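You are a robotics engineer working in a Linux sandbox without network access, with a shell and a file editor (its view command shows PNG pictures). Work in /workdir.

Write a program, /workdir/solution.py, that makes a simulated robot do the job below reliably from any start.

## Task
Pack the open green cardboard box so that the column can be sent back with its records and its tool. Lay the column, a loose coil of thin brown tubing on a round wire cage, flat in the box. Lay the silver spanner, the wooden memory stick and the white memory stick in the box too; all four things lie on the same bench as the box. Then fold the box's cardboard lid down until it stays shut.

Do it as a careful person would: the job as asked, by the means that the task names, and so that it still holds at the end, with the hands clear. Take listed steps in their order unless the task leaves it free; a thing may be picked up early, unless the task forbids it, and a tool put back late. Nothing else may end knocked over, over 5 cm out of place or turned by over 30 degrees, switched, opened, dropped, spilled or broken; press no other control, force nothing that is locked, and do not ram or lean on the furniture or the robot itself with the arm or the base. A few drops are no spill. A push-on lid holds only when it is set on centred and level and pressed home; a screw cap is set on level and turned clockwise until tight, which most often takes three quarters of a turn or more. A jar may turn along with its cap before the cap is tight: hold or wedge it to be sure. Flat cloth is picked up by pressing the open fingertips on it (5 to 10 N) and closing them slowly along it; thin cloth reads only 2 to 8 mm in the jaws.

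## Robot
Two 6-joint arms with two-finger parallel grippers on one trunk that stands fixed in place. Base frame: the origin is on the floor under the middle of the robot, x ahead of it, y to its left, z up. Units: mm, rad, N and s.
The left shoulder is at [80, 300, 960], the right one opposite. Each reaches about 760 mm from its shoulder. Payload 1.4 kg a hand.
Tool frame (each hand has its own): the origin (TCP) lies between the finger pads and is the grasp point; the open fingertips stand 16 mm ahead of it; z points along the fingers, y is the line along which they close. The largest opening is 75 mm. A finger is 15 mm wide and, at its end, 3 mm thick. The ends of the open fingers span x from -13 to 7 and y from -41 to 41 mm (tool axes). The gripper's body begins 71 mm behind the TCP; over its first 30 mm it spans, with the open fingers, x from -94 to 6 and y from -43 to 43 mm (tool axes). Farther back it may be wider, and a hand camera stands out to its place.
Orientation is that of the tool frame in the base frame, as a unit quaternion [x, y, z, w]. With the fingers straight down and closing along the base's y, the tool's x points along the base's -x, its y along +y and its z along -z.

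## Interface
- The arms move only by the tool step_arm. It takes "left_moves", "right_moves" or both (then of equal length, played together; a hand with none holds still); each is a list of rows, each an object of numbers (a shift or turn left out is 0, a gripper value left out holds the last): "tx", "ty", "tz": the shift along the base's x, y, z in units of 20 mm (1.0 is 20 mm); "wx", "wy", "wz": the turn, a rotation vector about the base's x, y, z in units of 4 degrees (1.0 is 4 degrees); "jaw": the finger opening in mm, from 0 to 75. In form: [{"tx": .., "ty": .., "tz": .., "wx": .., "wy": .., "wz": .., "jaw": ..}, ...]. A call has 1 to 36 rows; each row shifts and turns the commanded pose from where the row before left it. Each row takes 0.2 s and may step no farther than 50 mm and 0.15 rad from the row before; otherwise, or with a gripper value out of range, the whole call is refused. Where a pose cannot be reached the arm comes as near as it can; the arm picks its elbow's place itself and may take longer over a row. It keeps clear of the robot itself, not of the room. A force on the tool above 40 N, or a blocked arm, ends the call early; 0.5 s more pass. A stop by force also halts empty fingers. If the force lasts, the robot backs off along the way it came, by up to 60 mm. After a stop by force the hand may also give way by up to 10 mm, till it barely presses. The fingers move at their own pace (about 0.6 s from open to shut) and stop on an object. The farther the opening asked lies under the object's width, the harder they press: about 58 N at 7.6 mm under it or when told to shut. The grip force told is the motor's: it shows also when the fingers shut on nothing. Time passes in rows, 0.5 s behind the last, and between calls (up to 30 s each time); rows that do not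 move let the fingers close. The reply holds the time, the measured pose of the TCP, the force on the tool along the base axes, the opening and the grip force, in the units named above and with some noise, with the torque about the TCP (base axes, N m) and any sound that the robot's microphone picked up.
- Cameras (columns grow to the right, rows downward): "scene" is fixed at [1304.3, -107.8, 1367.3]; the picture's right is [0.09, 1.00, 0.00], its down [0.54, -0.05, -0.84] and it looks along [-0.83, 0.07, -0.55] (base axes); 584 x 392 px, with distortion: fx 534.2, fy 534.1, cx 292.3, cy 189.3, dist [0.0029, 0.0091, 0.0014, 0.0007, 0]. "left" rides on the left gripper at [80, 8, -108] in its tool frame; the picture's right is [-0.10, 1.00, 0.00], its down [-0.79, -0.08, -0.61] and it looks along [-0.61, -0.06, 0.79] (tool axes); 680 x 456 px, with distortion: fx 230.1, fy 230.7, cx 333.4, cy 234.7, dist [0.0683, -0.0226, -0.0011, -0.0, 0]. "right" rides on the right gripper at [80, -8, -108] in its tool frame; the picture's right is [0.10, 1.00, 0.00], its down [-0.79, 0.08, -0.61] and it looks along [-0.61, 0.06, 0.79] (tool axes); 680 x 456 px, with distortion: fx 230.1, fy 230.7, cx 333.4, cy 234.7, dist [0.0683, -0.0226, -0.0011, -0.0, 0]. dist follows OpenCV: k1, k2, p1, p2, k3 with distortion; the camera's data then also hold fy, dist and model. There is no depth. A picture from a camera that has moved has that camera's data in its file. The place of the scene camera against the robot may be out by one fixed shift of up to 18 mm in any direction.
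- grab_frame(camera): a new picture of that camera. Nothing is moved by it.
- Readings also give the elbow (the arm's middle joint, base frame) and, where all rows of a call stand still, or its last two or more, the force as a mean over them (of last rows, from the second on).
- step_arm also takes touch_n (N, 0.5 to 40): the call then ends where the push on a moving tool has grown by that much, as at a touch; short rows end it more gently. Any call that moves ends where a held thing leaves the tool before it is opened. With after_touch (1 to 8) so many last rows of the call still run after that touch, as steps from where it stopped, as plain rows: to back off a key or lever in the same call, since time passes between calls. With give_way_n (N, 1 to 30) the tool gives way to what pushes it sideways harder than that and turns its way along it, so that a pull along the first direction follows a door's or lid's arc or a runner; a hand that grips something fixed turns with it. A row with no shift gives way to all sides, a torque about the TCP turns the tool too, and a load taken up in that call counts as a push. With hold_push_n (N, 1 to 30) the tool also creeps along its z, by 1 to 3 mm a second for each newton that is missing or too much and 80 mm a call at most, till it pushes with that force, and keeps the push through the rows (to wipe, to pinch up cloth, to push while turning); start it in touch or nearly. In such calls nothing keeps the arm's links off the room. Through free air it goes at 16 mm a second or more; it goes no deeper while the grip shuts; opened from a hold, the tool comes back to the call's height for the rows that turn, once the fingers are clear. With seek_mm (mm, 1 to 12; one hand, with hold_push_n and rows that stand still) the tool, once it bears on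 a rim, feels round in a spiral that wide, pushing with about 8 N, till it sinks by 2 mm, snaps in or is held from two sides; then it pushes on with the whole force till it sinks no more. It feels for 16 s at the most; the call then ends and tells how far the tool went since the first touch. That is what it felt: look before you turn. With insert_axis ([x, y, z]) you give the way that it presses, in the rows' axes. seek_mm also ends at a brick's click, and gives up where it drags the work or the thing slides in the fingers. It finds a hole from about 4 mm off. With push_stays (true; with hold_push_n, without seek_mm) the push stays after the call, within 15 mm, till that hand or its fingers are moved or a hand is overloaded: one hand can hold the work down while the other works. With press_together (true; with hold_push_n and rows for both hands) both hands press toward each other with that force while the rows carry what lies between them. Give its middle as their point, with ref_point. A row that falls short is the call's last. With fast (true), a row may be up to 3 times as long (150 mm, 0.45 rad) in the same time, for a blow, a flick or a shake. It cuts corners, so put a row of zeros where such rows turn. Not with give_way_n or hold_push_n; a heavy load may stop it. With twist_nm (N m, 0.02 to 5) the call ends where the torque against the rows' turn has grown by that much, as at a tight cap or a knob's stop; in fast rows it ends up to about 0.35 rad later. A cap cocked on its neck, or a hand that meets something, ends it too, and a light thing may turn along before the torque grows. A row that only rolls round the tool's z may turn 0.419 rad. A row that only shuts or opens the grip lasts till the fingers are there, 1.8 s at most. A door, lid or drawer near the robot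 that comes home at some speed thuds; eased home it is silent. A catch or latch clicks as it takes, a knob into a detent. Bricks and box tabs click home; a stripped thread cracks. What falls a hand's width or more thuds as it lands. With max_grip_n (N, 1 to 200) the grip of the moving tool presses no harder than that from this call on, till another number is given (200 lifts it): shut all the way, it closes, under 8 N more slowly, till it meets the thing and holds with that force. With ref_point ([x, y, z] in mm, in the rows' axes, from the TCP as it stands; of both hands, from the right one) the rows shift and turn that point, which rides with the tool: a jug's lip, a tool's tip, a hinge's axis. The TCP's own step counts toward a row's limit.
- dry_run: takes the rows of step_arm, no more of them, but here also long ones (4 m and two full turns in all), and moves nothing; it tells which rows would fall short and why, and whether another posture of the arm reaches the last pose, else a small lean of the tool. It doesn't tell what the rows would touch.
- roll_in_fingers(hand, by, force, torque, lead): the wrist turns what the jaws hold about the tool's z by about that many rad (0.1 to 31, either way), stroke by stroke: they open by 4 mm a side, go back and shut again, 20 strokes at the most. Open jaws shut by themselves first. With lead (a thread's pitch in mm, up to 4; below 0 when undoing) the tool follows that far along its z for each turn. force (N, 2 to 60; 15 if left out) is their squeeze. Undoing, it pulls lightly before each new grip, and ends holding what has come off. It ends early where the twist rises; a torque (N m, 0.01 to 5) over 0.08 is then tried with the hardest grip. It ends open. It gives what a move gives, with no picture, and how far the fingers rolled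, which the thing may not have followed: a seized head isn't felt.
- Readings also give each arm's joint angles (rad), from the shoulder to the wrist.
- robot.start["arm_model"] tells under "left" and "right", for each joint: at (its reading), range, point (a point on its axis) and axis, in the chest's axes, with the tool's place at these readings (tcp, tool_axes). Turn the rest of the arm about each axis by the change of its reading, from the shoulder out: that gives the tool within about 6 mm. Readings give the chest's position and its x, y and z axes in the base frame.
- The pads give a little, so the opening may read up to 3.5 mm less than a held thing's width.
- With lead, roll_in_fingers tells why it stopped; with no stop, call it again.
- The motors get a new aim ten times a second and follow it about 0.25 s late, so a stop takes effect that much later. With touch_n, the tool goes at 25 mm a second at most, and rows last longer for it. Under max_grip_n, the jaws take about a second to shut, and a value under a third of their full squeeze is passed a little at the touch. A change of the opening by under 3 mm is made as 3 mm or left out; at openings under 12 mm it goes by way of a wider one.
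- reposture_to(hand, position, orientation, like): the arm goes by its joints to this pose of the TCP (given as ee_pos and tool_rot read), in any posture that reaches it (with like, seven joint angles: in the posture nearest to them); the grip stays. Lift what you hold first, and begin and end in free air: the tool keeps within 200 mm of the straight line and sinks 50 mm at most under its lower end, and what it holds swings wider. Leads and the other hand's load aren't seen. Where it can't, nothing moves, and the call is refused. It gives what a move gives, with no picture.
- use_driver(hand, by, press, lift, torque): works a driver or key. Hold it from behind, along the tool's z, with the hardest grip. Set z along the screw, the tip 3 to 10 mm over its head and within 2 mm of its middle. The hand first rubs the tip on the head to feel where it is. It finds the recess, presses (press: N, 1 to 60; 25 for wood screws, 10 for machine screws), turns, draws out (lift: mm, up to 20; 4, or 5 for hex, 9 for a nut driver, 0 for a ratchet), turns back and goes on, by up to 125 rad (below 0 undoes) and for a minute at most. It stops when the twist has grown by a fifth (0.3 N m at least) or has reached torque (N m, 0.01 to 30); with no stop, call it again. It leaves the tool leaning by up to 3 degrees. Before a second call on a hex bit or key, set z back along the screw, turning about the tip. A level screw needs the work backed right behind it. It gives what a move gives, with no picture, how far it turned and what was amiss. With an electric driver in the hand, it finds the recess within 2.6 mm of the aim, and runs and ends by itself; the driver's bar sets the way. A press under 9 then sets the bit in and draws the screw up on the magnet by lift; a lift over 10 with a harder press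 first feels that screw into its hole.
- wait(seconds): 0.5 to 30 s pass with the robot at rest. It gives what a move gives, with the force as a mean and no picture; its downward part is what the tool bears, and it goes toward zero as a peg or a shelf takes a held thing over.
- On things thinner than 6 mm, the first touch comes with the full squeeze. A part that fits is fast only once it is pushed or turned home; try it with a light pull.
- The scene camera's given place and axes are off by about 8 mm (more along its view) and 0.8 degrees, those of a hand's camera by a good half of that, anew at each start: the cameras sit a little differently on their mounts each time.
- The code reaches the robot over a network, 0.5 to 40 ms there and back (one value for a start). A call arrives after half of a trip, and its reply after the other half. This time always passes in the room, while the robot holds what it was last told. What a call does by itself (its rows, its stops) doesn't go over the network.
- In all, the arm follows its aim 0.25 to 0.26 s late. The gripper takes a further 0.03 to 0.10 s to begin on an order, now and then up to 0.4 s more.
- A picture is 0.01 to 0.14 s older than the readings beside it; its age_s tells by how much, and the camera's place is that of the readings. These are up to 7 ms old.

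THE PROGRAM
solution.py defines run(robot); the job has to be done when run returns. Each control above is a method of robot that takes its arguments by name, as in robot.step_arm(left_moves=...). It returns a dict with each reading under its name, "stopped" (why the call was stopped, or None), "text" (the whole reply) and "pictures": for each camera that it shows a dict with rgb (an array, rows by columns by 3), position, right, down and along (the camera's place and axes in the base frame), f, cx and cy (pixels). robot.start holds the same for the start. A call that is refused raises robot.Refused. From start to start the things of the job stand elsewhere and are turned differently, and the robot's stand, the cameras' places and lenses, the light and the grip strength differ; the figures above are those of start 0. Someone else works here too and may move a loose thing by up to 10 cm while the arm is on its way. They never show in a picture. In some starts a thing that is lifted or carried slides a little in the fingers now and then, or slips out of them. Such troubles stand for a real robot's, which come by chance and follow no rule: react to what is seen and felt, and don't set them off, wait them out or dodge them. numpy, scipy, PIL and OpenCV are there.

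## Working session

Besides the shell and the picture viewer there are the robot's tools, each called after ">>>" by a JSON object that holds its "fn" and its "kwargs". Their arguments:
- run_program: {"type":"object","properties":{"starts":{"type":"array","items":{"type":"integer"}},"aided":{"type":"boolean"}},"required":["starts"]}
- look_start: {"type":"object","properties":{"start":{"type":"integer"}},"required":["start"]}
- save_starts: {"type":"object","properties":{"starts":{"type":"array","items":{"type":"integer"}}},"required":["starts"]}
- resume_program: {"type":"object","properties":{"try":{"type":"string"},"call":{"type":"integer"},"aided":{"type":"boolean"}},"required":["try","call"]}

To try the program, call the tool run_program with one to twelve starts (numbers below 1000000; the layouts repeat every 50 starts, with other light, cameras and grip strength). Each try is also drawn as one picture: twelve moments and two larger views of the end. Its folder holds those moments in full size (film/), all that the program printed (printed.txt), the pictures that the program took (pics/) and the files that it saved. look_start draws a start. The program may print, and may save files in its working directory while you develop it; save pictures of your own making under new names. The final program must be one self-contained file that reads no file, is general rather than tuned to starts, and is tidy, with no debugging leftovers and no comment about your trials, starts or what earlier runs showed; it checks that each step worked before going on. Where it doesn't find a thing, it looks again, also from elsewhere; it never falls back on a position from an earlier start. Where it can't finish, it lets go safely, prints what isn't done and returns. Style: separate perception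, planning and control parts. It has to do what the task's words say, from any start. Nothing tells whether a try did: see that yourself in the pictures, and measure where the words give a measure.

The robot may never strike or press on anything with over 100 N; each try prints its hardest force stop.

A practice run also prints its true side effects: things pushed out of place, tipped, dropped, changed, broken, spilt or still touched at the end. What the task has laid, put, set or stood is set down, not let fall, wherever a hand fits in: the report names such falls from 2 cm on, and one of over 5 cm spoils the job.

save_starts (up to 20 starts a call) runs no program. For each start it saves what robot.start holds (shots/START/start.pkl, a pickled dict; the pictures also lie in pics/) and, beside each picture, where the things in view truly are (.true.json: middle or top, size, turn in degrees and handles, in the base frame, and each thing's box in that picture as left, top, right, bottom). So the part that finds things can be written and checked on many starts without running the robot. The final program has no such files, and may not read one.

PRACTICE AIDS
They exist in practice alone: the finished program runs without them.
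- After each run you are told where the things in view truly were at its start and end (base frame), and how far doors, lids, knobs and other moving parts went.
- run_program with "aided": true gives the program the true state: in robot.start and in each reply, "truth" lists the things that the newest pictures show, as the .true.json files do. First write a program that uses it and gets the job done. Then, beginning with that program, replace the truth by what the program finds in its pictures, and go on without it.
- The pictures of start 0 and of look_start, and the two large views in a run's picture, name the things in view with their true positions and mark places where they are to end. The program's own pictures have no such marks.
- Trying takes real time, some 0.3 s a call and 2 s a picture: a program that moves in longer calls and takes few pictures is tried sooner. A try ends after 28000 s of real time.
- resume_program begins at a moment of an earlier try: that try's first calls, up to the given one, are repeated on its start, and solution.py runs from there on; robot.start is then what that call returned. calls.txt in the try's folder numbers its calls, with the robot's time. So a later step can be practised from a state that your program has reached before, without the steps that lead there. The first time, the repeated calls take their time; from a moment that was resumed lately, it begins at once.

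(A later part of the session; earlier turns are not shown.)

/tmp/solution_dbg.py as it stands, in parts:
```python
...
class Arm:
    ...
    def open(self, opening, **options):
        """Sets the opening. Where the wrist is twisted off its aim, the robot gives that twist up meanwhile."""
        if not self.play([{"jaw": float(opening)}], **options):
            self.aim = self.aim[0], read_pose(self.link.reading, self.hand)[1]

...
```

>>> {"fn": "resume_program", "kwargs": {"try": "043_start232", "call": 172, "aided": true}}

```text
start 232: the program ran to its end; ended at 288 s after 15 calls; force stops 0; side effects: column box was pushed out of place; picture: runs/044_start232/film.png
truly, at the start (base frame, mm): capillary column middle [479.0, 383.0, 767.0], turned -20.0 degrees; column box top [588.0, 25.0, 753.0], turned 20.0 degrees; wooden memory stick middle [392.0, -172.0, 755.0], turned 178.0 degrees; white memory stick middle [569.0, -394.0, 754.0], turned -156.0 degrees; 10 mm spanner middle [473.0, -273.0, 753.0], turned -144.0 degrees; column box lid middle [558.0, 108.0, 955.0], turned to 79.9 degrees (shut 0.0, open 100.0); column box middle [588.0, 25.0, 799.0], turned 20.0 degrees; headspace cap middle [805.0, -260.0, 821.0], turned -90.0 degrees; headspace cap middle [805.0, -364.0, 821.0], turned -90.0 degrees; headspace cap middle [813.0, -312.0, 821.0], turned -90.0 degrees; headspace vial middle [805.0, -260.0, 787.0], turned -90.0 degrees; headspace vial middle [805.0, -364.0, 787.0], turned -90.0 degrees; headspace vial middle [813.0, -312.0, 787.0], turned -90.0 degrees; vial cap middle [804.0, -200.0, 782.0], turned -90.0 degrees; vial cap middle [804.0, -143.0, 782.0], turned -90.0 degrees
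truly, at the end (base frame, mm): capillary column middle [599.0, 25.0, 771.0], turned -96.0 degrees; column box top [567.0, 24.0, 753.0], turned -14.0 degrees; wooden memory stick middle [597.0, 17.0, 759.0], turned -81.0 degrees; white memory stick middle [569.0, -394.0, 754.0], turned -156.0 degrees; 10 mm spanner middle [489.0, 24.0, 757.0], turned -105.0 degrees; column box lid middle [588.0, 109.0, 955.0], turned to 79.3 degrees (shut 0.0, open 100.0); headspace cap middle [805.0, -364.0, 821.0], turned -90.0 degrees; headspace vial middle [805.0, -364.0, 787.0], turned -90.0 degrees; lab beaker middle [815.0, -450.0, 797.0], turned -90.0 degrees; headspace cap middle [813.0, -312.0, 821.0], turned -90.0 degrees; headspace vial middle [813.0, -312.0, 787.0], turned -90.0 degrees; headspace cap middle [805.0, -260.0, 821.0], turned -90.0 degrees; headspace vial middle [805.0, -260.0, 787.0], turned -90.0 degrees; vial cap middle [804.0, -200.0, 782.0], turned -90.0 degrees; vortex switch middle [887.0, -330.0, 788.0], turned to -10.0 degrees (shut -10.0, open 10.0); vial cap middle [804.0, -143.0, 782.0], turned -90.0 degrees
truly, parts that move: column box lid turns from 0 (shut) to 100 (open) degrees: 79.9 at the start, 79.2 to 79.9 on the way, 79.3 at the end; vortex switch turns from -10 (shut) to 10 (open) degrees: -10 at the start, -10 to -10 on the way, -10 at the end
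] [4.8, -1.8, 0.7] [-0.201, 1.159, 0.0, 0.642, 1.295, 1.791, 0.93] 74.9 None
276.2 [548.3, -400.7, 822.9] [4.9, -1.3, 1.7] [-0.199, 1.159, 0.0, 0.642, 1.295, 1.791, 0.93] 74.9 None
277.2 [548.2, -400.7, 822.9] [4.8, -1.5, 1.4] [-0.199, 1.159, 0.0, 0.642, 1.295, 1.791, 0.93] 74.9 None
278.3 [548.2, -400.6, 822.8] [4.8, -0.5, 2.3] [-0.199, 1.159, 0.0, 0.642, 1.295, 1.791, 0.93] 74.9 None
279.4 [548.1, -400.6, 822.7] [5.4, -0.2, 1.3] [-0.199, 1.159, 0.0, 0.644, 1.295, 1.791, 0.93] 74.9 None
280.4 [548.1, -400.6, 822.7] [4.9, -0.2, 0.7] [-0.199, 1.159, 0.0, 0.644, 1.295, 1.791, 0.93] 74.9 None
281.5 [548.1, -400.5, 822.6] [4.5, -1.6, 1.4] [-0.199, 1.159, 0.0, 0.644, 1.295, 1.791, 0.93] 74.9 None
282.6 [548.0, -400.5, 822.6] [4.3, -1.0, 1.4] [-0.199, 1.159, 0.0, 0.644, 1.295, 1.791, 0.93] 74.9 None
283.6 [548.0, -400.4, 822.5] [4.0, -1.1, 1.3] [-0.199, 1.159, 0.0, 0.644, 1.295, 1.791, 0.93] 74.9 None
284.7 [548.0, -400.4, 822.5] [4.0, -0.7, 2.0] [-0.199, 1.159, 0.0, 0.644, 1.295, 1.791, 0.93] 74.9 None
285.8 [548.0, -400.3, 822.4] [3.7, -1.0, 0.7] [-0.199, 1.159, 0.0, 0.644, 1.295, 1.791, 0.93] 74.9 None
286.8 [547.9, -400.3, 822.4] [3.7, -0.5, 0.9] [-0.199, 1.159, 0.0, 0.644, 1.295, 1.791, 0.93] 74.9 None
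287.9 [548.2, -400.3, 822.4] [4.1, -0.5, 1.2] [-0.199, 1.159, 0.0, 0.646, 1.295, 1.791, 0.93] 74.9 None
t: 287.9
left_ee_pos: [335.8, 448.3, 969.7]
left_tool_rot: [0.157, 0.98, -0.033, 0.118]
left_ft_force: [2.7, 0.4, 1.2]
left_mean force: [2.4, 1.06, 0.45]
left_moment: [-0.04, -0.03, 0.03]
left_gripper_width: 74.9
left_grasp_force: 0.0
left_joint angles: [-0.497, 0.134, 0.0, 1.703, 1.155, 1.377, -0.799]
left_elbow: [109.1, 326.0, 1222.1]
right_ee_pos: [548.2, -400.3, 822.4]
right_tool_rot: [0.534, 0.838, -0.095, 0.059]
right_ft_force: [4.1, -0.5, 1.2]
right_mean force: [3.86, -1.14, 1.29]
right_moment: [0.05, 0.09, 0.03]
right_gripper_width: 74.9
right_grasp_force: 0.1
right_joint angles: [-0.199, 1.159, 0.0, 0.646, 1.295, 1.791, 0.93]
right_elbow: [317.1, -352.0, 1066.1]
chest position: [-0.1, -0.0, 960.0]
chest axes: [[1.0, 0.0, 0.0], [0.0, 1.0, 0.0], [0.0, 0.0, 1.0]]
dict_keys(['stopped', 'text', 'taken', 'truth', 'pictures']) taken {'position': array([ 507. , -308.3,  910.9]), 'right': array([ 0.8597,  0.4975, -0.1156]), 'down': array([ 0.4052, -0.5264,  0.7475]), 'along': array([ 0.311 , -0.6894, -0.6541]), 'f': 230.1, 'cx': 333.4, 'cy': 234.7, 'fy': 230.7, 'dist': array([ 0.0683, -0.0226, -0.0011, -0.    ,  0.    ]), 'model': 'radial', 'age_s': 0.088}
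```

```bash
cd /workdir; cp /tmp/solution_dbg.py solution.py; head -5 runs/044_start232/printed.txt; cd dev; cat logs.py; cat ../src/d4_eyes.py
```

```text
273.0 [545.0, -400.4, 823.2] [-5.0, 1.1, 0.3] [-0.201, 1.161, 0.0, 0.641, 1.311, 1.791, 0.929] 74.9 None
274.0 [548.9, -400.9, 823.5] [4.9, -1.6, 0.7] [-0.201, 1.159, 0.0, 0.641, 1.295, 1.791, 0.93] 74.9 None
275.1 [548.4, -400.8, 823.0] [4.8, -1.8, 0.7] [-0.201, 1.159, 0.0, 0.642, 1.295, 1.791, 0.93] 74.9 None
276.2 [548.3, -400.7, 822.9] [4.9, -1.3, 1.7] [-0.199, 1.159, 0.0, 0.642, 1.295, 1.791, 0.93] 74.9 None
277.2 [548.2, -400.7, 822.9] [4.8, -1.5, 1.4] [-0.199, 1.159, 0.0, 0.642, 1.295, 1.791, 0.93] 74.9 None
from lib import *
import pickle,glob,sys
NAMES = {COLUMN: 'capillary column', SPANNER: '10 mm spanner', WOODEN_STICK: 'wooden memory stick', WHITE_STICK: 'white memory stick'}
BYNAME={k.name:k for k in KINDS}
def tbox(th):
    l, b = th.get('column box lid'), th.get('column box')
    return Box(b['centre'][0], b['centre'][1], b['yaw'] * DEG, l['now'] * DEG)
def tt(th,kind):
    t = th.get(NAMES[kind])
    return t and Thing(kind, np.array(t['centre'], float), (t['yaw'] + (0 if 'spanner' in t['name'] else 90)) * DEG)
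class Run:
    def __init__(s,name):
        s.dir='/workdir/runs/'+name;s.log,s.start=pickle.load(open(s.dir+'/log.pkl','rb'))
    def rgb(s,n): return cv2.imdecode(s.log[n-1][1]['rgb'],1)
    def view(s,n,after=True):
        cam,pic,reading,th,mean,cov,loads,things=s.log[n-1]
        if after and n<len(s.log): mean,cov=s.log[n][4:6]
        E=Eyes(s.start);E.calibration.mean,E.calibration.cov=mean.copy(),cov.copy();E.mount_known=set(HANDS);E.box_known=True
        for c,p,*_ in s.log[:n]:
            if c==cam and ('white' not in p):
                p['white']=bench_colour(dict(p,rgb=cv2.imdecode(p['rgb'],1)))
            if c==cam and p['white'] is not None: E.whites[cam]=p['white']
        L={h:Load(BYNAME[k],hold,None,None,None).balls for h,(k,hold) in loads.items()}
        s.E,s.th,s.things=E,th,{BYNAME[k]:Thing(BYNAME[k],*v) for k,v in things.items()}
        return E.view(cam,dict(pic,rgb=s.rgb(n)),reading,L)
def sheet(ims,cols,path,scale=1):
    h=max(i.shape[0] for i in ims);w=max(i.shape[1] for i in ims)
    ims=[np.pad(i,((0,h-i.shape[0]),(0,w-i.shape[1]),(0,0))) for i in ims]
    ims+=[0*ims[0]]*(-len(ims)%cols)
    im=np.vstack([np.hstack(ims[k:k+cols]) for k in range(0,len(ims),cols)])
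    cv2.imwrite(path,cv2.resize(im,None,fx=scale,fy=scale,interpolation=cv2.INTER_AREA)[...,::-1])
if __name__=='__main__':
    r=Run(sys.argv[1]);ims=[]
    for n in sys.argv[2:]:
        im=r.rgb(int(n)).copy();cv2.putText(im,n,(5,20),0,.7,(255,255,0),2);ims.append(im)
    sheet(ims,2 if len(ims)<=4 else 3,'/workdir/view/s.png',1 if len(ims)<=4 else .75)
# ======================================================================================
# Perception: pictures as calibrated views
# ======================================================================================

class Eyes:
    """Turns pictures into calibrated views, and keeps track of the box."""

    def __init__(self, start):
        self.calibration = Calibration(start)
        self.whites = {}
        self.mount_known, self.box_known = set(), False

    @property
    def box(self):
        return self.calibration.box

    def view(self, camera, picture, reading, loads):
        """A view in which the arms and their loads (balls in the tool frame) are masked."""
        white = bench_colour(picture)
        if white is not None:
            self.whites[camera] = white
        elif camera not in self.whites:
            self.whites[camera] = np.percentile(picture["rgb"], 95, axis=(0, 1)).astype(np.float32)
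        poses = {hand: read_pose(reading, hand) for hand in HANDS}
        if camera in HANDS:
            poses[camera] = chained(told_pose(picture), inverted(self.calibration.mounts[camera]))
        angles = {hand: self.calibration.nominal[hand].inverse(*poses[hand])[0] for hand in HANDS}
        jaws = {hand: reading[hand + "_gripper_width"] for hand in HANDS}
        view = View(camera, picture, self.whites[camera], angles, jaws)
        if camera in HANDS and camera not in self.mount_known:
            fit = self.calibration.fit_fingers(view)
            if fit.good and fit.share > 0.65:
                self.calibration.adopt(fit)
                self.mount_known.add(camera)
        view.pose = self.calibration.camera_pose(view)
        for hand in HANDS:
            kin, q = self.calibration.kinematics(hand), angles[hand] + self.calibration.offsets(hand)
            p, rot = kin.forward(q)
            if hand in loads:
                view.hide_balls(loads[hand][:, :3] @ rot.T + p, loads[hand][:, 3] + 6)
            if hand == camera:
                solids = [solid @ rot.T + p for solid in hand_solids(jaws[hand])]
                view.hide_solids(solids, 4 if hand in self.mount_known else 12)
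            else:
                centres, radii = arm_balls(kin, q, hand_balls(jaws[hand]))
                view.hide_balls(centres, radii + 8)
        return view

    def settle(self, view, fit):
        """Takes a fit over if it is good."""
        if fit.good:
            self.calibration.adopt(fit)
        view.pose = self.calibration.camera_pose(view)
        return fit.good

    def follow_box(self, view):
        """Whether the view shows the box where it is thought to be."""
        return self.settle(view, self.calibration.fit_box(view))

    def track_box(self, view, guesses):
        """Whether the view shows the box: near one of the guesses if there are any, or at rest, or anywhere."""
        box, fits = self.box, []
        may_be_shut = self.box_known and any(each.shut for each in (box, *guesses))

        def right_way_round(found):
            if self.box_known:
                return any(abs(wrap(found.yaw - each.yaw)) < np.pi / 2 for each in (box, *guesses))
            return hinge_evidence(view, found) > hinge_evidence(view, found.turned_about)

        def fits_near(starts):
            for start in starts:
                fit = self.calibration.fit_box(view, start)
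                label = label_on_top(view, fit.box)
                lid_agrees = (may_be_shut or not fit.box.shut) if label is None else label == fit.box.shut
                if fit.good and lid_agrees and right_way_round(fit.box):
                    yield fit

        if self.box_known:
            fits += fits_near(guesses or [None])
            if not any(fit.share > 0.8 for fit in fits):
                fits += fits_near(replace(box, lid=lid) for lid in (box.lid, LID_AJAR, 0))
        if not any(fit.share > 0.65 for fit in fits):
            rough = guess_box(view, {0, LID_AJAR, max(box.lid, LID_AJAR)} if self.box_known else [LID_AJAR])
            fits += fits_near(rough + [each.turned_about for each in rough])
        if fits:
            best = max(fits, key=lambda fit: fit.count * fit.share * (1.15 if fit is fits[0] else 1))
            self.box_known = self.settle(view, best)
        return bool(fits)
```

```bash
cd /workdir; sed -n 1,200p src/b_geom.py
```

```text
# ======================================================================================
# Geometry
# ======================================================================================

DEG = np.pi / 180
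UP = np.array([0.0, 0.0, 1.0])
HANDS = ("left", "right")

BENCH_Z = 750.0
WORK_DEPTH, GEAR_HEIGHT = 405.0, 100.0  # behind so deep a strip of the bench stands other equipment
BOX_HALF = np.array([150.0, 107.5])     # along the hinge, across it
BOX_HEIGHT, CARD, LID_LENGTH = 98.0, 3.0, 215.0
LID_AJAR = 80 * DEG                     # the lid of the open box stands at about this angle
FLOOR_Z, RIM_Z = BENCH_Z + CARD, BENCH_Z + BOX_HEIGHT
CAGE_INNER, CAGE_OUTER, CAGE_HEIGHT = 64.0, 84.0, 34.0
TAG_INNER, TAG_HALF = 45.0, 25.0        # the column's stiff tag stands inward from the top of the cage
WIDE_OPEN = 75.0
FINGER_TIP = 16.0                       # how far the fingertips stand ahead of the TCP


def unit(v):
    return v / np.maximum(np.linalg.norm(v, axis=-1, keepdims=True), 1e-9)


def wrap(a):
    return (a + np.pi) % (2 * np.pi) - np.pi


def ramp(values, zero, one):
    return np.clip((values - zero) / (one - zero), 0, 1)


def turn(axis, angle):
    """Rotation matrices about the x (0), y (1) or z (2) axis, for any array of angles."""
    c, s = np.cos(angle), np.sin(angle)
    i, j = (axis + 1) % 3, (axis + 2) % 3
    m = np.zeros(np.shape(angle) + (3, 3))
    m[..., axis, axis] = 1
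    m[..., i, i], m[..., j, j], m[..., i, j], m[..., j, i] = c, c, -s, s
    return m


def exp_rot(vector):
    return Rotation.from_rotvec(vector).as_matrix()


def log_rot(matrix):
    return Rotation.from_matrix(matrix).as_rotvec()


def transposed(m):
    return np.swapaxes(m, -1, -2)


def rotate(m, v):
    return (m @ np.asarray(v, float)[..., None])[..., 0]


def chained(outer, inner):
    """The pose that inner, given in the frame outer, has in the frame that outer is given in."""
    return outer[0] + rotate(outer[1], inner[0]), outer[1] @ inner[1]


def inverted(pose):
    return -rotate(transposed(pose[1]), pose[0]), transposed(pose[1])


def shifted(pose, change):
    """A pose moved by change[:3] and turned by change[3:], both in its own axes."""
    return chained(pose, (change[:3], exp_rot(change[3:])))


def read_pose(reading, hand):
    return np.array(reading[hand + "_ee_pos"], float), Rotation.from_quat(reading[hand + "_tool_rot"]).as_matrix()


def tool_rotation(heading, pitch, roll=0.0):
    """Fingers down, then leant by pitch toward the heading and rolled about the heading."""
    return turn(2, heading) @ turn(0, roll) @ turn(1, np.pi - pitch)


def refine(cost, samples, low, high, rng, rounds=14, shrink=0.8):
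    """The best sample and its cost, by ever finer random draws round the best ones."""
    low, high = np.array(low, float), np.array(high, float)
    costs = cost(samples)
    for step in range(rounds):
        best = np.argsort(costs)[:48 - 42 * step // rounds]
        samples, costs = samples[best], costs[best]
        spread = (high - low) * 0.12 * shrink ** step * (rng.random((400, len(low))) < 0.5)
        fresh = np.clip(samples[rng.integers(len(best), size=400)] + rng.normal(size=spread.shape) * spread, low, high)
        samples, costs = np.vstack([samples, fresh]), np.r_[costs, cost(fresh)]
    return samples[np.argmin(costs)], costs.min()


class Kinematics:
    """One arm. Its angles: azimuth, shoulder, elbow, wrist pitch, wrist lean, tool roll."""

    def __init__(self, model, chest):
        joints = [0, 1, 3, 4, 5, 6]
        point = np.array(model["point"])[joints] + chest
        axis = np.array(model["axis"])[joints]
        tcp, rot = np.array(model["tcp"]) + chest, np.array(model["tool_axes"]).T
        wrist = point[4] + axis[4] * (axis[4] @ (point[5] - point[4]))
        self.base = np.array([*point[0, :2], point[1, 2]])
        self.offset = np.linalg.norm(point[1] - self.base)
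        self.upper = np.linalg.norm(point[2] - point[1])
        self.fore = np.linalg.norm(point[3] - point[2])
        self.drop = np.linalg.norm(wrist - point[3])
        self.hand = rot.T @ (tcp - wrist)
        now = self.inverse(tcp, rot)[0]
        sign = np.sign(np.sum(axis * self.axes(now), axis=1))
        travel = np.array(model["range"])[joints] - np.array(model["at"])[joints, None]
        self.low, self.high = np.sort(now[:, None] + sign[:, None] * travel, axis=1).T
        self.low[2] = 0.2               # the elbow is never stretched straight

    def chain(self, q):
        """Places of shoulder, elbow, pitch joint, wrist and TCP, and the links' rotations."""
        plane = turn(2, q[..., 0])
        upper, fore, pitch = (plane @ turn(1, q[..., 1:k].sum(-1)) for k in (2, 3, 4))
        lean = pitch @ turn(0, q[..., 4])
        tool = lean @ turn(2, q[..., 5])
        shoulder = self.base + self.offset * plane[..., 0]
        elbow = shoulder + self.upper * upper[..., 2]
        knuckle = elbow + self.fore * fore[..., 2]
        wrist = knuckle + self.drop * pitch[..., 2]
        return (shoulder, elbow, knuckle, wrist, wrist + tool @ self.hand), (upper, fore, pitch, lean, tool)

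    def forward(self, q):
        places, rotations = self.chain(q)
        return places[-1], rotations[-1]

    def axes(self, q):
        upper, _, pitch, _, tool = self.chain(q)[1]
        return np.array([UP, upper[:, 1], upper[:, 1], upper[:, 1], pitch[:, 0], tool[:, 2]])

    def inverse(self, p, rot):
        """Elbow-up angles for poses, and by how much each pose is too far away."""
        wrist = p - rot @ self.hand - self.base
        azimuth = np.arctan2(wrist[..., 1], wrist[..., 0])
        local = turn(2, -azimuth) @ rot
        pitch = np.arctan2(local[..., 0, 2], local[..., 2, 2]) % (2 * np.pi)
        lean = -np.arcsin(np.clip(local[..., 1, 2], -1, 1))
        roll = np.arctan2(local[..., 1, 0], local[..., 1, 1])
        out = np.hypot(wrist[..., 0], wrist[..., 1]) - self.offset - self.drop * np.sin(pitch)
        up = wrist[..., 2] - self.drop * np.cos(pitch)
        span = np.hypot(out, up)
        elbow = np.arccos(np.clip((span ** 2 - self.upper ** 2 - self.fore ** 2) / (2 * self.upper * self.fore), -1, 1))
        shoulder = np.arctan2(out, up) - np.arctan2(self.fore * np.sin(elbow), self.upper + self.fore * np.cos(elbow))
        q = np.stack([azimuth, shoulder, elbow, pitch - shoulder - elbow, lean, roll], -1)
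        return q, np.maximum(span - self.upper - self.fore, 0)

    def solve(self, p, rot):
        """Angles for poses, and their room: the least angle to a joint's limit (below 0: out of reach)."""
        q, beyond = self.inverse(p, rot)
        return q, self.room(q) - beyond / 100

    def room(self, q):
        return np.minimum(q - self.low, self.high - q).min(-1)


@dataclass
class Box:
    """The box's frame has x along the hinge and the hinge on the +y side; lid is 0 when shut."""
    x: float
    y: float
    yaw: float
    lid: float

    @property
    def frame(self):
        return np.array([self.x, self.y, 0.0]), turn(2, self.yaw)

    @property
    def shut(self):
        """Whether the lid is down, or nearly."""
        return self.lid < 10 * DEG

    @property
    def turned_about(self):
        return replace(self, yaw=float(wrap(self.yaw + np.pi)))

    def lid_frame(self, angle=None):
        """Origin on the hinge, x against the hinge, y out to the lid's free edge, z out of its top."""
        origin, rot = self.frame
        angle = self.lid if angle is None else angle
        return origin + rot @ [0, BOX_HALF[1], RIM_Z + 1], rot @ turn(2, np.pi) @ turn(0, angle)

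    def local(self, points):
        origin, rot = self.frame
        return (points - origin) @ rot

    def world(self, points):
        origin, rot = self.frame
        return points @ rot.T + origin

    def holds(self, points):
        return np.all(np.abs(self.local(points)[..., :2]) < BOX_HALF, -1)


@dataclass(frozen=True)
```

```bash
cd /workdir; cat > solution.py <<'E'
import time, numpy as np
def run(robot):
    for k in range(16):
        r = robot.grab_frame(camera='right'); p = r['pictures']['right']
        b = [t for t in r['truth'] if 'white' in t['name']]
        print(k, p['position'], p['along'], p['age_s'], [{a: b for a, b in t.items() if 'box' in a or 'pic' in a} for t in b])
        time.sleep(0.06)
    print(b, robot.wait(seconds=0.5)['t'])
E
```

```text
(no output)
```

>>> {"fn": "resume_program", "kwargs": {"try": "043_start232", "call": 172, "aided": true}}

```text
start 232: the program ran to its end; ended at 275 s after 17 calls; force stops 0; side effects: column box was pushed out of place; picture: runs/045_start232/film.png
truly, at the start (base frame, mm): capillary column middle [479.0, 383.0, 767.0], turned -20.0 degrees; column box top [588.0, 25.0, 753.0], turned 20.0 degrees; wooden memory stick middle [392.0, -172.0, 755.0], turned 178.0 degrees; white memory stick middle [569.0, -394.0, 754.0], turned -156.0 degrees; 10 mm spanner middle [473.0, -273.0, 753.0], turned -144.0 degrees; column box lid middle [558.0, 108.0, 955.0], turned to 79.9 degrees (shut 0.0, open 100.0); column box middle [588.0, 25.0, 799.0], turned 20.0 degrees; headspace cap middle [805.0, -260.0, 821.0], turned -90.0 degrees; headspace cap middle [805.0, -364.0, 821.0], turned -90.0 degrees; headspace cap middle [813.0, -312.0, 821.0], turned -90.0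 degrees; headspace vial middle [805.0, -260.0, 787.0], turned -90.0 degrees; headspace vial middle [805.0, -364.0, 787.0], turned -90.0 degrees; headspace vial middle [813.0, -312.0, 787.0], turned -90.0 degrees; vial cap middle [804.0, -200.0, 782.0], turned -90.0 degrees; vial cap middle [804.0, -143.0, 782.0], turned -90.0 degrees
truly, at the end (base frame, mm): capillary column middle [599.0, 25.0, 771.0], turned -96.0 degrees; column box top [567.0, 24.0, 753.0], turned -14.0 degrees; wooden memory stick middle [597.0, 17.0, 759.0], turned -81.0 degrees; white memory stick middle [569.0, -394.0, 754.0], turned -156.0 degrees; 10 mm spanner middle [489.0, 24.0, 757.0], turned -105.0 degrees; column box lid middle [588.0, 109.0, 955.0], turned to 79.3 degrees (shut 0.0, open 100.0); headspace cap middle [805.0, -364.0, 821.0], turned -90.0 degrees; headspace vial middle [805.0, -364.0, 787.0], turned -90.0 degrees; lab beaker middle [815.0, -450.0, 797.0], turned -90.0 degrees; headspace cap middle [813.0, -312.0, 821.0], turned -90.0 degrees; headspace vial middle [813.0, -312.0, 787.0], turned -90.0 degrees; headspace cap middle [805.0, -260.0, 821.0], turned -90.0 degrees; headspace vial middle [805.0, -260.0, 787.0], turned -90.0 degrees; watch glass middle [815.0, -555.0, 755.0], turned -90.0 degrees; vial cap middle [804.0, -200.0, 782.0], turned -90.0 degrees; vortex switch middle [887.0, -330.0, 788.0], turned to -10.0 degrees (shut -10.0, open 10.0)
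truly, parts that move: column box lid turns from 0 (shut) to 100 (open) degrees: 79.9 at the start, 79.3 to 79.9 on the way, 79.3 at the end; vortex switch turns from -10 (shut) to 10 (open) degrees: -10 at the start, -10 to -10 on the way, -10 at the end
0 [ 505.1 -308.4  912.7] [ 0.3019 -0.6882 -0.6597] 0.106 [{}]
1 [ 506.7 -308.6  912.9] [ 0.3101 -0.6898 -0.6542] 0.096 [{}]
2 [ 507.5 -308.7  913. ] [ 0.3126 -0.6901 -0.6527] 0.099 [{}]
3 [ 508.  -308.8  913. ] [ 0.3152 -0.6906 -0.651 ] 0.079 [{}]
4 [ 508.3 -308.8  913.1] [ 0.3168 -0.6908 -0.65  ] 0.092 [{}]
5 [ 508.5 -309.   913.2] [ 0.3165 -0.6908 -0.6501] 0.105 [{}]
6 [ 508.4 -309.   913.2] [ 0.3164 -0.6908 -0.6502] 0.108 [{}]
7 [ 508.4 -309.   913.2] [ 0.3164 -0.6908 -0.6501] 0.112 [{}]
8 [ 508.4 -309.   913.1] [ 0.3164 -0.6908 -0.6502] 0.081 [{}]
9 [ 508.4 -308.9  913.1] [ 0.3162 -0.6908 -0.6503] 0.105 [{}]
10 [ 508.4 -308.9  913.1] [ 0.3162 -0.6908 -0.6503] 0.108 [{}]
11 [ 508.4 -308.9  913.1] [ 0.3164 -0.6908 -0.6502] 0.088 [{}]
12 [ 508.5 -308.9  913.1] [ 0.3165 -0.6908 -0.6501] 0.091 [{}]
13 [ 507.3 -309.   911.9] [ 0.3127 -0.6899 -0.6529] 0.091 [{}]
14 [ 507.1 -308.9  911.7] [ 0.3118 -0.6897 -0.6535] 0.094 [{}]
15 [ 507.1 -308.9  911.7] [ 0.3118 -0.6897 -0.6535] 0.097 [{}]
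[{'name': 'white memory stick', 'centre': [569.0, -394.0, 754.0], 'size': [19.0, 45.0, 8.0], 'yaw': -156.0, 'tilt': 0, 'foot_top_z': [750.0, 758.0]}] 275.2
```

```bash
cd /workdir; cp /tmp/solution_dbg.py solution.py; ls runs/045_start232/pics | tail -8; python - <<'E'
import cv2,glob,numpy as np
f=sorted(glob.glob('/workdir/runs/045_start232/pics/*right.png'))[-16:]
print(f[0])
ims=[cv2.imread(x) for x in f]
sel=[0,1,2,3,6,15]
im=np.vstack([np.hstack([ims[k] for k in sel[:3]]),np.hstack([ims[k] for k in sel[3:]])])
cv2.imwrite('/workdir/view/s.png',cv2.resize(im,None,fx=.75,fy=.75,interpolation=cv2.INTER_AREA))
g=[cv2.cvtColor(i,cv2.COLOR_BGR2GRAY).astype(np.float32)[20:200,200:480] for i in ims]
for k in range(16): print(k,np.round(cv2.phaseCorrelate(g[-1],g[k])[0],1))
E
```

```text
212_right.json
212_right.png
213_right.json
213_right.png
214_right.json
214_right.png
215_right.json
215_right.png
/workdir/runs/045_start232/pics/200_right.png
0 [ 0.2 -0.2]
1 [-0.  -0.4]
2 [-0.3 -0.3]
3 [-0.1  0.1]
4 [ 0.5 -0.2]
5 [-0.1 -0.3]
6 [ 0.  -0.1]
7 [-0.1 -0.1]
8 [ 0.2 -0.2]
9 [-0.4  0.2]
10 [-0.1  0. ]
11 [ 0.1 -0.1]
12 [ 0.1 -0. ]
13 [-3.8 -4.8]
14 [-1.1 -1.1]
15 [-0. -0.]
```

View /workdir/view/s.png

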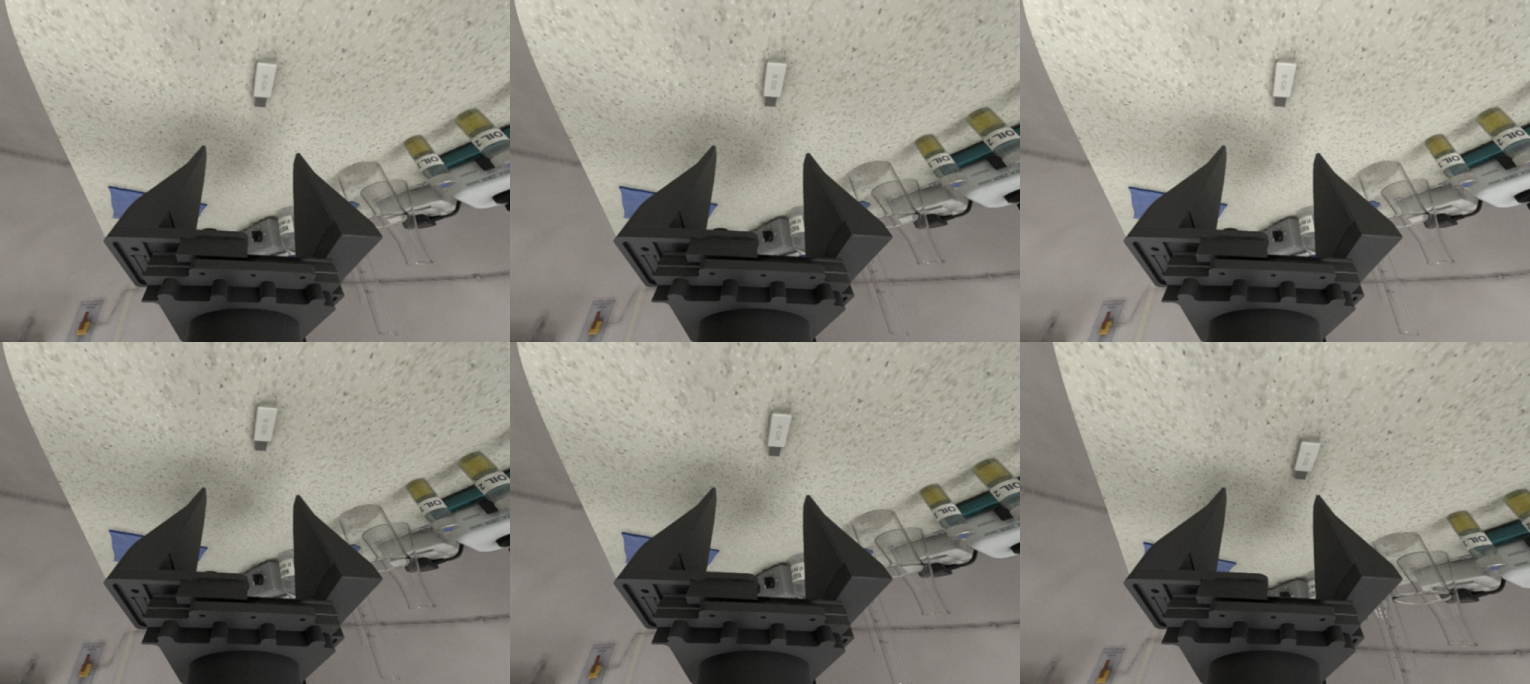

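```bash
cd /workdir; cat src/d1_track.py; cat > dev/z1.py <<'E'
import glob,re,numpy as np
np.set_printoptions(precision=1,suppress=True,linewidth=200)
R={'left':[],'right':[]}
for f in sorted(glob.glob('/workdir/runs/0[34]*_start*/trace.txt')):
    last={}
    for l in open(f):
        m=re.search(r'fit (left|right) ok .* off \[([^\]]*)\]',l)
        if m: last[m.group(1)]=[float(x) for x in m.group(2).split()]
    for h in last: R[h].append(last[h])
for h in R:
    a=np.array(R[h]);print(h,len(a));print(np.percentile(a,[0,5,25,50,75,95,100],axis=0))
E
python dev/z1.py
```

```text
# ======================================================================================
# Perception: where cameras, hands and box truly are
# ======================================================================================

class Calibration:
    """An iterated Kalman filter over the cameras' mounts, the arms' errors and the box's pose."""

    MOUNT = {"scene": slice(0, 6), "left": slice(6, 12), "right": slice(12, 18)}
    ARM = {"left": slice(18, 27), "right": slice(27, 36)}   # the joints' zero errors, then the TCP's error at the start
    BOX, SLACK = slice(36, 40), slice(40, 46)               # the slack is one picture's own error of pose
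    AT_REST, ANYWHERE = np.array([0.3, 0.3, 0.1 * DEG, 0.3 * DEG]), np.array([40, 40, 10 * DEG, 15 * DEG])
    POSTURE = np.r_[np.radians([0.05, 0.08, 0.08, 0.15, 0.1, 0.1]), 0.3, 0.3, 0.3]      # drift from picture to picture

    def __init__(self, start):
        chest = np.array(start["chest position"])
        self.nominal = {hand: Kinematics(start["arm_model"][hand], chest) for hand in HANDS}
        self.first_poses = {hand: read_pose(start, hand) for hand in HANDS}
        self.first_angles = {hand: self.nominal[hand].inverse(*self.first_poses[hand])[0] for hand in HANDS}
        self.mounts = {hand: chained(inverted(pose), told_pose(start["pictures"][hand]))
                       for hand, pose in self.first_poses.items()}
        mount, arm = [3, 3, 5.5] + [0.4 * DEG] * 3, [*np.array([0.6, 0.6, 0.7, 3.5, 2, 2.5]) * DEG, 5, 7, 3]
        self.mean = np.zeros(46)
        self.cov = np.diag(np.r_[[12] * 3, [0.9 * DEG] * 3, mount, mount, arm, arm, self.AT_REST, np.ones(6)] ** 2)

    @property
    def box(self):
        return Box(*self.mean[self.BOX])

    def offsets(self, hand):
        """True angles less read ones."""
        return self.mean[self.ARM[hand]][:6]

    def base_shift(self, hand, state):
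        errors = state[self.ARM[hand]]
        unshifted = self.nominal[hand].forward(self.first_angles[hand] + errors[:6])[0]
        return self.first_poses[hand][0] + errors[6:] - unshifted

    def kinematics(self, hand):
        """The arm as it truly stands; it goes with true angles."""
        true = copy(self.nominal[hand])
        true.base = true.base + self.base_shift(hand, self.mean)
        true.low, true.high = true.low + self.offsets(hand), true.high + self.offsets(hand)
        return true

    def tool_pose(self, hand, read_angles, state):
        p, rot = self.nominal[hand].forward(read_angles + state[self.ARM[hand]][:6])
        return p + self.base_shift(hand, state), rot

    def mount(self, hand, state):
        return shifted(self.mounts[hand], state[self.MOUNT[hand]])

    def camera_pose(self, view, state=None):
        state, camera = self.mean if state is None else state, view.camera
        if camera == "scene":
            return shifted(view.told, state[self.MOUNT[camera]] + 0.3 * state[self.SLACK])
        tool = self.tool_pose(camera, view.angles[camera], state)
        return shifted(chained(tool, self.mount(camera, state)), state[self.SLACK])

    def doubt(self, hand, read_angles):
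        """The standard error of the TCP's place relative to the box."""
        def place(state):
            return Box(*state[self.BOX]).local(self.tool_pose(hand, read_angles, state)[0])

        slopes = np.array([place(self.mean + step) - place(self.mean) for step in np.eye(len(self.mean)) * 1e-4]) / 1e-4
        return float(np.sqrt(np.trace(slopes.T @ self.cov @ slopes)))

    def fit(self, camera, mean, cov, measure, reaches):
        """Fits to what measure(state, reach) finds. Gives the result, its share of the outline and its surprise."""
        mean, cov = mean.copy(), cov.copy()
        mean[self.SLACK], cov[self.SLACK], cov[:, self.SLACK] = 0, 0, 0
        cov[self.SLACK, self.SLACK] = np.diag(np.repeat([0.7, 0.15 * DEG], 3) ** 2)
        prior, steps, state = np.linalg.inv(cov), np.diag(1e-2 * np.sqrt(np.diag(cov))), mean
        used = np.r_[self.MOUNT[camera], self.ARM.get(camera, slice(0, 0)), self.BOX, self.SLACK]
        for reach in reaches:
            misses, expected = measure(state, reach)
            for _ in range(2):
                now = misses(state)
                slopes = np.zeros((len(now), len(state)))
                for k in used:
                    slopes[:, k] = (misses(state + steps[k]) - now) / steps[k, k]
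                weights = 1 / (1 + (now / max(0.7, reach / 5)) ** 2) / max(1.3, reach / 6) ** 2
                info = prior + slopes.T * weights @ slopes
                state = state - np.linalg.solve(info, slopes.T @ (weights * now) + prior @ (state - mean))
        close, surprise = int(np.sum(np.abs(misses(state)) < 1)), float((state - mean) @ prior @ (state - mean))
        return Fit(state, np.linalg.inv(info), close, close / max(expected, 1), surprise)

    def fit_box(self, view, guess=None):
        """Fits to the box's outline: with the box at rest, or with the box anywhere near a guess."""
        mean, cov = self.mean.copy(), self.cov.copy()
        cov[self.BOX, self.BOX] += np.diag((self.AT_REST if guess is None else self.ANYWHERE) ** 2)
        if guess is not None:
            mean[self.BOX] = astuple(guess)
        if view.camera in HANDS:
            cov[self.ARM[view.camera], self.ARM[view.camera]] += np.diag(self.POSTURE ** 2)

        def measure(state, reach):
            view.pose = self.camera_pose(view, state)
            edges = find_edges(view, Box(*state[self.BOX]), reach)
            return lambda s: edges.misses(view, self.camera_pose(view, s), Box(*s[self.BOX])), edges.expected

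        reaches = (20, 10, 5, 3) if view.camera == "scene" else (45, 30, 15, 8, 4, 3)
        return self.fit(view.camera, mean, cov, measure, reaches)

    def fit_fingers(self, view):
        def measure(state, reach):
            points, pixels, normals, expected = find_fingers(view, self.mount(view.camera, state), reach)
            return lambda s: np.sum((view.project(points, self.mount(view.camera, s)) - pixels) * normals, -1), expected

        return self.fit(view.camera, self.mean, self.cov, measure, (25, 15, 8, 4, 2))

    def adopt(self, fit):
        self.mean, self.cov = fit.state.copy(), fit.cov
        self.mean[self.SLACK] = 0


@dataclass
class Fit:
    state: np.ndarray
    cov: np.ndarray
    count: int                          # points of the outline that were found where the fit puts them
    share: float
    surprise: float                     # squared Mahalanobis distance from what was expected

    @property
    def box(self):
        return Box(*self.state[Calibration.BOX])

    @property
    def good(self):
        return self.count >= 25 and self.share > 0.55 and self.surprise < 40


left 72
[[-1.7 -1.1 -1.4 -4.2 -4.4 -4.4]
 [-0.7 -0.2 -0.8 -2.4 -4.  -4. ]
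 [-0.1  0.1 -0.4 -0.6 -1.4 -1.6]
 [ 0.   0.4 -0.1  0.5 -0.3  0.2]
 [ 0.2  0.5  0.1  2.9  0.2  1.8]
 [ 0.5  0.7  0.4  4.2  1.6  3.7]
 [ 1.3  0.9  1.   5.   3.4  5.9]]
right 72
[[-1.2 -0.5 -1.8 -5.4 -2.2 -3.2]
 [-0.6 -0.2 -1.  -5.  -1.8 -2.4]
 [-0.3  0.1 -0.5 -2.1 -1.  -1.8]
 [ 0.   0.3 -0.1 -0.4  0.3  0.5]
 [ 0.3  0.6  0.2  1.5  1.7  1.7]
 [ 0.5  0.8  0.6  5.   2.1  3.2]
 [ 0.7  1.3  0.8  6.4  2.9  3.9]]
```

```bash
cd /workdir; cat src/j_look.py src/e_clear.py src/f_path.py; ls dev | tr '\n' ' '; ls *.md notes* 2>/dev/null
```

```text
# ======================================================================================
# Planning: where to look from
# ======================================================================================

def plan_look(body, mount, points, distance, steepness, near, earlier, rng):
    """Angles from which the hand's camera has points in plain view, from about a distance and steeply enough.

    They are like the near angles and unlike the earlier ones."""
    kin, card = body.kinematics, card_solids(body.world.box)

    def cost(q):
        tool = kin.forward(q)
        eye, axes = chained(tool, mount)
        local = (points - eye[:, None]) @ axes
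        x, y = np.moveaxis(np.arctan2(local[..., :2], local[..., 2:]), -1, 0)
        total = 150 * np.mean(np.maximum(np.abs(x) - 0.8, 0) ** 2 + np.maximum(np.abs(y + 0.3) - 0.35, 0) ** 2, 1)
        total += (4 * np.linalg.norm(local.mean(1), axis=1) / distance - 4) ** 2 + sweep(q - near) / 150
        elevation = np.arcsin(unit(eye - points.mean(0))[:, 2])
        total += 60 * np.maximum(steepness - elevation, 0) ** 2 + shortfall(-tool[1][:, 2, 2], 0.4)
        total += 20 * np.mean(np.any([rays_hit(solid, eye[:, None], points, 1) for solid in card], 0), 1)
        total += sum(10 * np.exp(-np.sum((q - other) ** 2, 1) / 0.6) for other in earlier)
        worth = total <= np.percentile(total, 30)
        total[worth] += 3 * shortfall(body.clearance(q[worth]), 50)
        return total + 100 * ~worth

    low, high = kin.low + 0.2, kin.high - 0.2
    low[0], high[0] = -1.3, 1.3
    anywhere, nearby = rng.uniform(low, high, (5000, 6)), np.clip(near + rng.normal(size=(1000, 6)) * 0.3, low, high)
    return refine(cost, np.vstack([anywhere, nearby]), low, high, rng, rounds=10)[0]


# ======================================================================================
# Planning: clearance
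# ======================================================================================

BEAM_FRONT, BEAM_TOP = 150.0, 905.0      # the beam that carries the arms
THING_SCALE = 1.5                       # grazing a thing matters less than shoving the box
# Balls (x, y, z, radius) that fill the hand, in the tool frame; a finger's y counts from its pad.
FINGER_BALLS = np.array(
    [(x, 1.5, 13.5, 2.5) for x in (4, -3)] + [(x, 3, 2, 3.5) for x in (3, -5, -12)]
    + [(x, 5, -12, 6) for x in (1, -10, -20)] + [(x, 8, -28, 9) for x in (-2, -18, -34)]
    + [(-4, 13, -44, 12), (-28, 11, -44, 11), (-52, 9, -46, 10)]
    + [(-7, 18, -58, 14), (-34, 14, -58, 12), (-60, 11, -58, 11), (-85, 9, -58, 9)], float)
BODY_BALLS = np.array(
    [(x, y, -76, 13) for x in (-84, -58, -30, -4) for y in (-33, 33)]
    + [(x, y, -74, 13) for x in (-84, -4) for y in (-11, 11)] + [(-44, 0, -74, 16)]
    + [(-80, y, -102, 17) for y in (-15, 15)] + [(-44, 0, z, 31) for z in (-105, -130, -155, -180)]
    + [(x, 0, -114, 8) for x in (-4, 12, 28, 44, 60)] + [(72, 0, -114, 11), (86, 0, -114, 20)], float)
# Balls on the arm's links: (joint that they start from, link whose axes they use, x, y, z, radius).
LINK_BALLS = ([(0, 0, 0, 0, z, 42) for z in (90, 150, 210)]
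              + [(1, 1, x, y, 0, r) for x, r in ((0, 44), (-62, 38)) for y in (-25, 25)]
              + [(1, 1, -58 + 0.24 * z, 0, z, 40) for z in (35, 75, 115, 150, 185, 220)]
              + [(2, 2, 0, y, 0, 36) for y in (-15, 15)]
              + [(3, 2, x, 0, z, r) for x in (-48, -80) for z, r in ((0, 36), (-32, 28))])


def hand_balls(jaw):
    """The hand's balls, the fingers' first, for an opening or an array of them."""
    sides = np.repeat([0.5, -0.5, 0], [len(FINGER_BALLS), len(FINGER_BALLS), len(BODY_BALLS)])
    shut = np.vstack([FINGER_BALLS, FINGER_BALLS * [1, -1, 1, 1], BODY_BALLS])
    return shut + np.multiply.outer(jaw, np.outer(sides, [0, 1, 0, 0]))


def thing_balls(kind):
    """Balls that fill a thing, in its own frame."""
    length, width, height = kind.size
    if kind is COLUMN:
        radius = (CAGE_OUTER - CAGE_INNER) / 2
        return np.array([((CAGE_OUTER - radius) * np.cos(a), (CAGE_OUTER - radius) * np.sin(a), z, radius)
                         for a in np.arange(28) * 2 * np.pi / 28 for z in (radius - height / 2, height / 2 - radius)])
    radius = height / 2
    return np.array([(x, y, 0, radius) for y in (radius - width / 2, width / 2 - radius)
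                     for x in np.linspace(radius - length / 2, length / 2 - radius, int(length / 20) + 2)])


def arm_balls(kinematics, q, tool_balls):
    """Centres (..., n, 3) and radii (n) of the balls of a whole arm; the tool's come first."""
    places, rotations = kinematics.chain(q)
    tool = tool_balls[..., :3] @ transposed(rotations[-1]) + places[-1][..., None, :]
    links = np.stack([places[j] + rotations[k] @ np.array(ball[:3], float) for j, k, *ball in LINK_BALLS], -2)
    tool_radii = tool_balls[..., 3].reshape(-1, tool.shape[-2]).max(0, initial=0)
    return np.concatenate([tool, links], -2), np.r_[tool_radii, [ball[-1] for ball in LINK_BALLS]]


def world_gaps(world, centres, radii, lid=True):
    """From balls to everything but the bench and the box's floor. Things count as farther off than they are."""
    beam = outside(centres[..., 0] - BEAM_FRONT, centres[..., 2] - BEAM_TOP)
    gear = outside(world.front + WORK_DEPTH - centres[..., 0], centres[..., 2] - BENCH_Z - GEAR_HEIGHT)
    nearest = np.minimum.reduce([wall_distance(world.box, centres), beam, gear])
    nearest = (np.minimum(nearest, lid_distance(world.box, centres)) if lid else nearest) - radii
    for thing in world.things:
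        nearest = np.minimum(nearest, THING_SCALE * (thing_distance(thing, centres) - radii))
    return nearest


class Body:
    """An arm in its world, with the openings that its fingers will have, its load's balls and the other arm's."""

    def __init__(self, kinematics, world, jaws, load, other_arm):
        self.kinematics, self.world, self.other_arm = kinematics, world, other_arm
        self.balls = np.unique(np.vstack([*map(hand_balls, np.round(jaws)), *([] if load is None else [load])]), axis=0)

    def other_arm_distance(self, points):
        centres, radii = self.other_arm
        squares = (points ** 2).sum(-1)[..., None] - 2 * points @ centres.T + (centres ** 2).sum(-1)
        return (np.sqrt(np.maximum(squares, 0)) - radii).min(-1)

    def gaps(self, q):
        centres, radii = arm_balls(self.kinematics, q, self.balls)
        gaps = np.minimum(world_gaps(self.world, centres, radii), centres[..., 2] - FLOOR_Z - radii)
        gaps[..., ::3] = np.minimum(gaps[..., ::3], self.other_arm_distance(centres[..., ::3, :]) - radii[::3] - 30)
        return gaps

    def clearance(self, q):
        return self.gaps(q).min(-1)


# ======================================================================================
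# Planning: paths
# ======================================================================================

JOINT_REACH = np.array([550.0, 500.0, 380.0, 260.0, 200.0, 130.0])    # mm that the hand sweeps per rad


def sweep(dq):
    return np.linalg.norm(dq * JOINT_REACH, axis=-1)


def resample(path, step=None, count=None):
    along = np.r_[0, np.cumsum(sweep(np.diff(path, axis=0)) + 1e-6)]
    at = np.linspace(0, along[-1], count or int(along[-1] / step) + 2)
    return np.column_stack([np.interp(at, along, joint) for joint in path.T])


def connect(kin, is_free, start, goal, rng, tries=400):
    """A free path, by two random trees that grow toward each other."""
    low = np.maximum(kin.low + 0.05, np.minimum(start, goal) - [0.5, 0.9, 0.6, 1.2, 1.0, 1.5])
    high = np.minimum(kin.high - 0.05, np.maximum(start, goal) + [0.5, 0.3, 1.0, 0.8, 1.0, 1.5])

    def grow(tree, target):
        nodes, parents = tree
        near = int(np.argmin(sweep(np.array(nodes) - target)))
        line = resample(np.array([nodes[near], target]), 9)[1:]
        blocked = np.flatnonzero(~is_free(line))
        free = line[:blocked[0]] if len(blocked) else line
        for q in free[::-5][::-1]:
            nodes.append(q)
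            parents.append(near)
            near = len(nodes) - 1
        return len(free) > 0, len(blocked) == 0

    def branch(tree):
        nodes, parents = tree
        index, line = len(nodes) - 1, []
        while index >= 0:
            line.append(nodes[index])
            index = parents[index]
        return line

    trees = ([start], [-1]), ([goal], [-1])
    if grow(trees[0], goal)[1]:
        return np.array([start, goal])
    for attempt in range(tries):
        own, other = trees[attempt % 2], trees[1 - attempt % 2]
        target = rng.uniform(low, high)
        if attempt % 4 < 2:
            target = own[0][rng.integers(len(own[0]))] + rng.normal(size=6) * 70 / JOINT_REACH
        if grow(own, np.clip(target, kin.low + 0.05, kin.high - 0.05))[0] and grow(other, own[0][-1])[1]:
            return np.array(branch(trees[0])[::-1] + branch(trees[1]))
    return None


def relax(body, is_free, path, wanted=45.0, rounds=120):
    """Shortens a path like a rubber band while it is pushed off whatever is near."""
    kin = body.kinematics
    probes = np.vstack([np.zeros(6), np.diag(0.5 / JOINT_REACH)])

    def strain(q):
        near = np.maximum(wanted - body.gaps(q), 0) / wanted
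        return 40 * (near ** 6).sum(-1) ** 0.5 + 300 * np.maximum(0.25 - kin.room(q), 0) ** 2

    for level in (70, 35, 18):
        count = int(np.clip(sweep(np.diff(path, axis=0)).sum() / level, 4, 44))
        for _ in range(rounds // 3):
            trial = resample(path, count=count)
            value = strain(trial[1:-1, None] + probes)
            push = (value[:, :1] - value[:, 1:]) / 0.5
            spacing = sweep(trial[1] - trial[0])
            pull = (trial[:-2] + trial[2:] - 2 * trial[1:-1]) * JOINT_REACH
            step = 0.35 * pull + np.clip(push * spacing ** 2 / 150, -3, 3)
            moved = trial.copy()
            moved[1:-1] = np.clip(trial[1:-1] + step / JOINT_REACH, kin.low + 0.03, kin.high - 0.03)
            if not is_free(resample(moved, 9)).all():
                moved = trial + 0.3 * (moved - trial)
                if not is_free(resample(moved, 9)).all():
                    break
            path = moved
    return path


def shorten(is_free, path):
    kept, index = [path[0]], 0
    while index < len(path) - 1:
        farther = range(len(path) - 1, index + 1, -1)
        index = next((j for j in farther if is_free(resample(path[[index, j]], 9)).all()), index + 1)
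        kept.append(path[index])
    return np.array(kept)


def plan_path(body, start, goal, rng):
    """Joint angles from start to goal, as clear of everything as can be had; None if there is no way."""
    ends = np.array([start, goal])
    at_ends = body.clearance(ends) - 2

    def keeps(margin, growth, q):
        """Whether angles keep the margin; toward an end that has less room, less will do."""
        return body.clearance(q) >= np.minimum(margin, np.min(at_ends + growth * sweep(q[:, None] - ends), 1))

    for margin, growth in ((20, 0.08), (12, 0.04), (7, 0.02), (3, 0)):
        path = connect(body.kinematics, partial(keeps, margin, growth), start, goal, rng)
        if path is not None:
            return relax(body, partial(keeps, margin - 1, 0.8 * growth), shorten(partial(keeps, margin, growth), path))
    return None


audit.py box1.py box2.py box3.py box4.py box5.py build.sh c_tmp.py cal1.py cal2.py cal3.py cal4.py camerr.py col1.py crop1.py ctl_stats.py dbg.py dbg_drop.py det0.py det1.py det2.py ed.py equiv.py exp2.py exp3.py exp4.py exp5.py exp_base.py feas.py feas2.py feas3.py feas4.py feas5.py feas6.out feas6.py feas6_old.py feas7.py feas8.py feas9.py fr1.py fr2.py front.pkl holds.py holds2.py kin0.py lab1.py lab2.pkl lab2.py lib.py lib_old.py lint.py logs.py ov1.py ov2.py ov3.py p1.py redo.py sheet.py t1.py t2.py t3.py t4.py t5.py t6.py t7.py tag.pkl truth.py views.pkl x1.py x10.py x11.pkl x11.py x12.py x13.py x14.py x2.py x3.py x4.py x5.py x6.py x7.py x8.py x9.py y1.py y10.py y11.py y2.py y3.py y4.py y5.py y6.py y7.py y8.py y8a.out y8b.out y9.py z1.py 
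```

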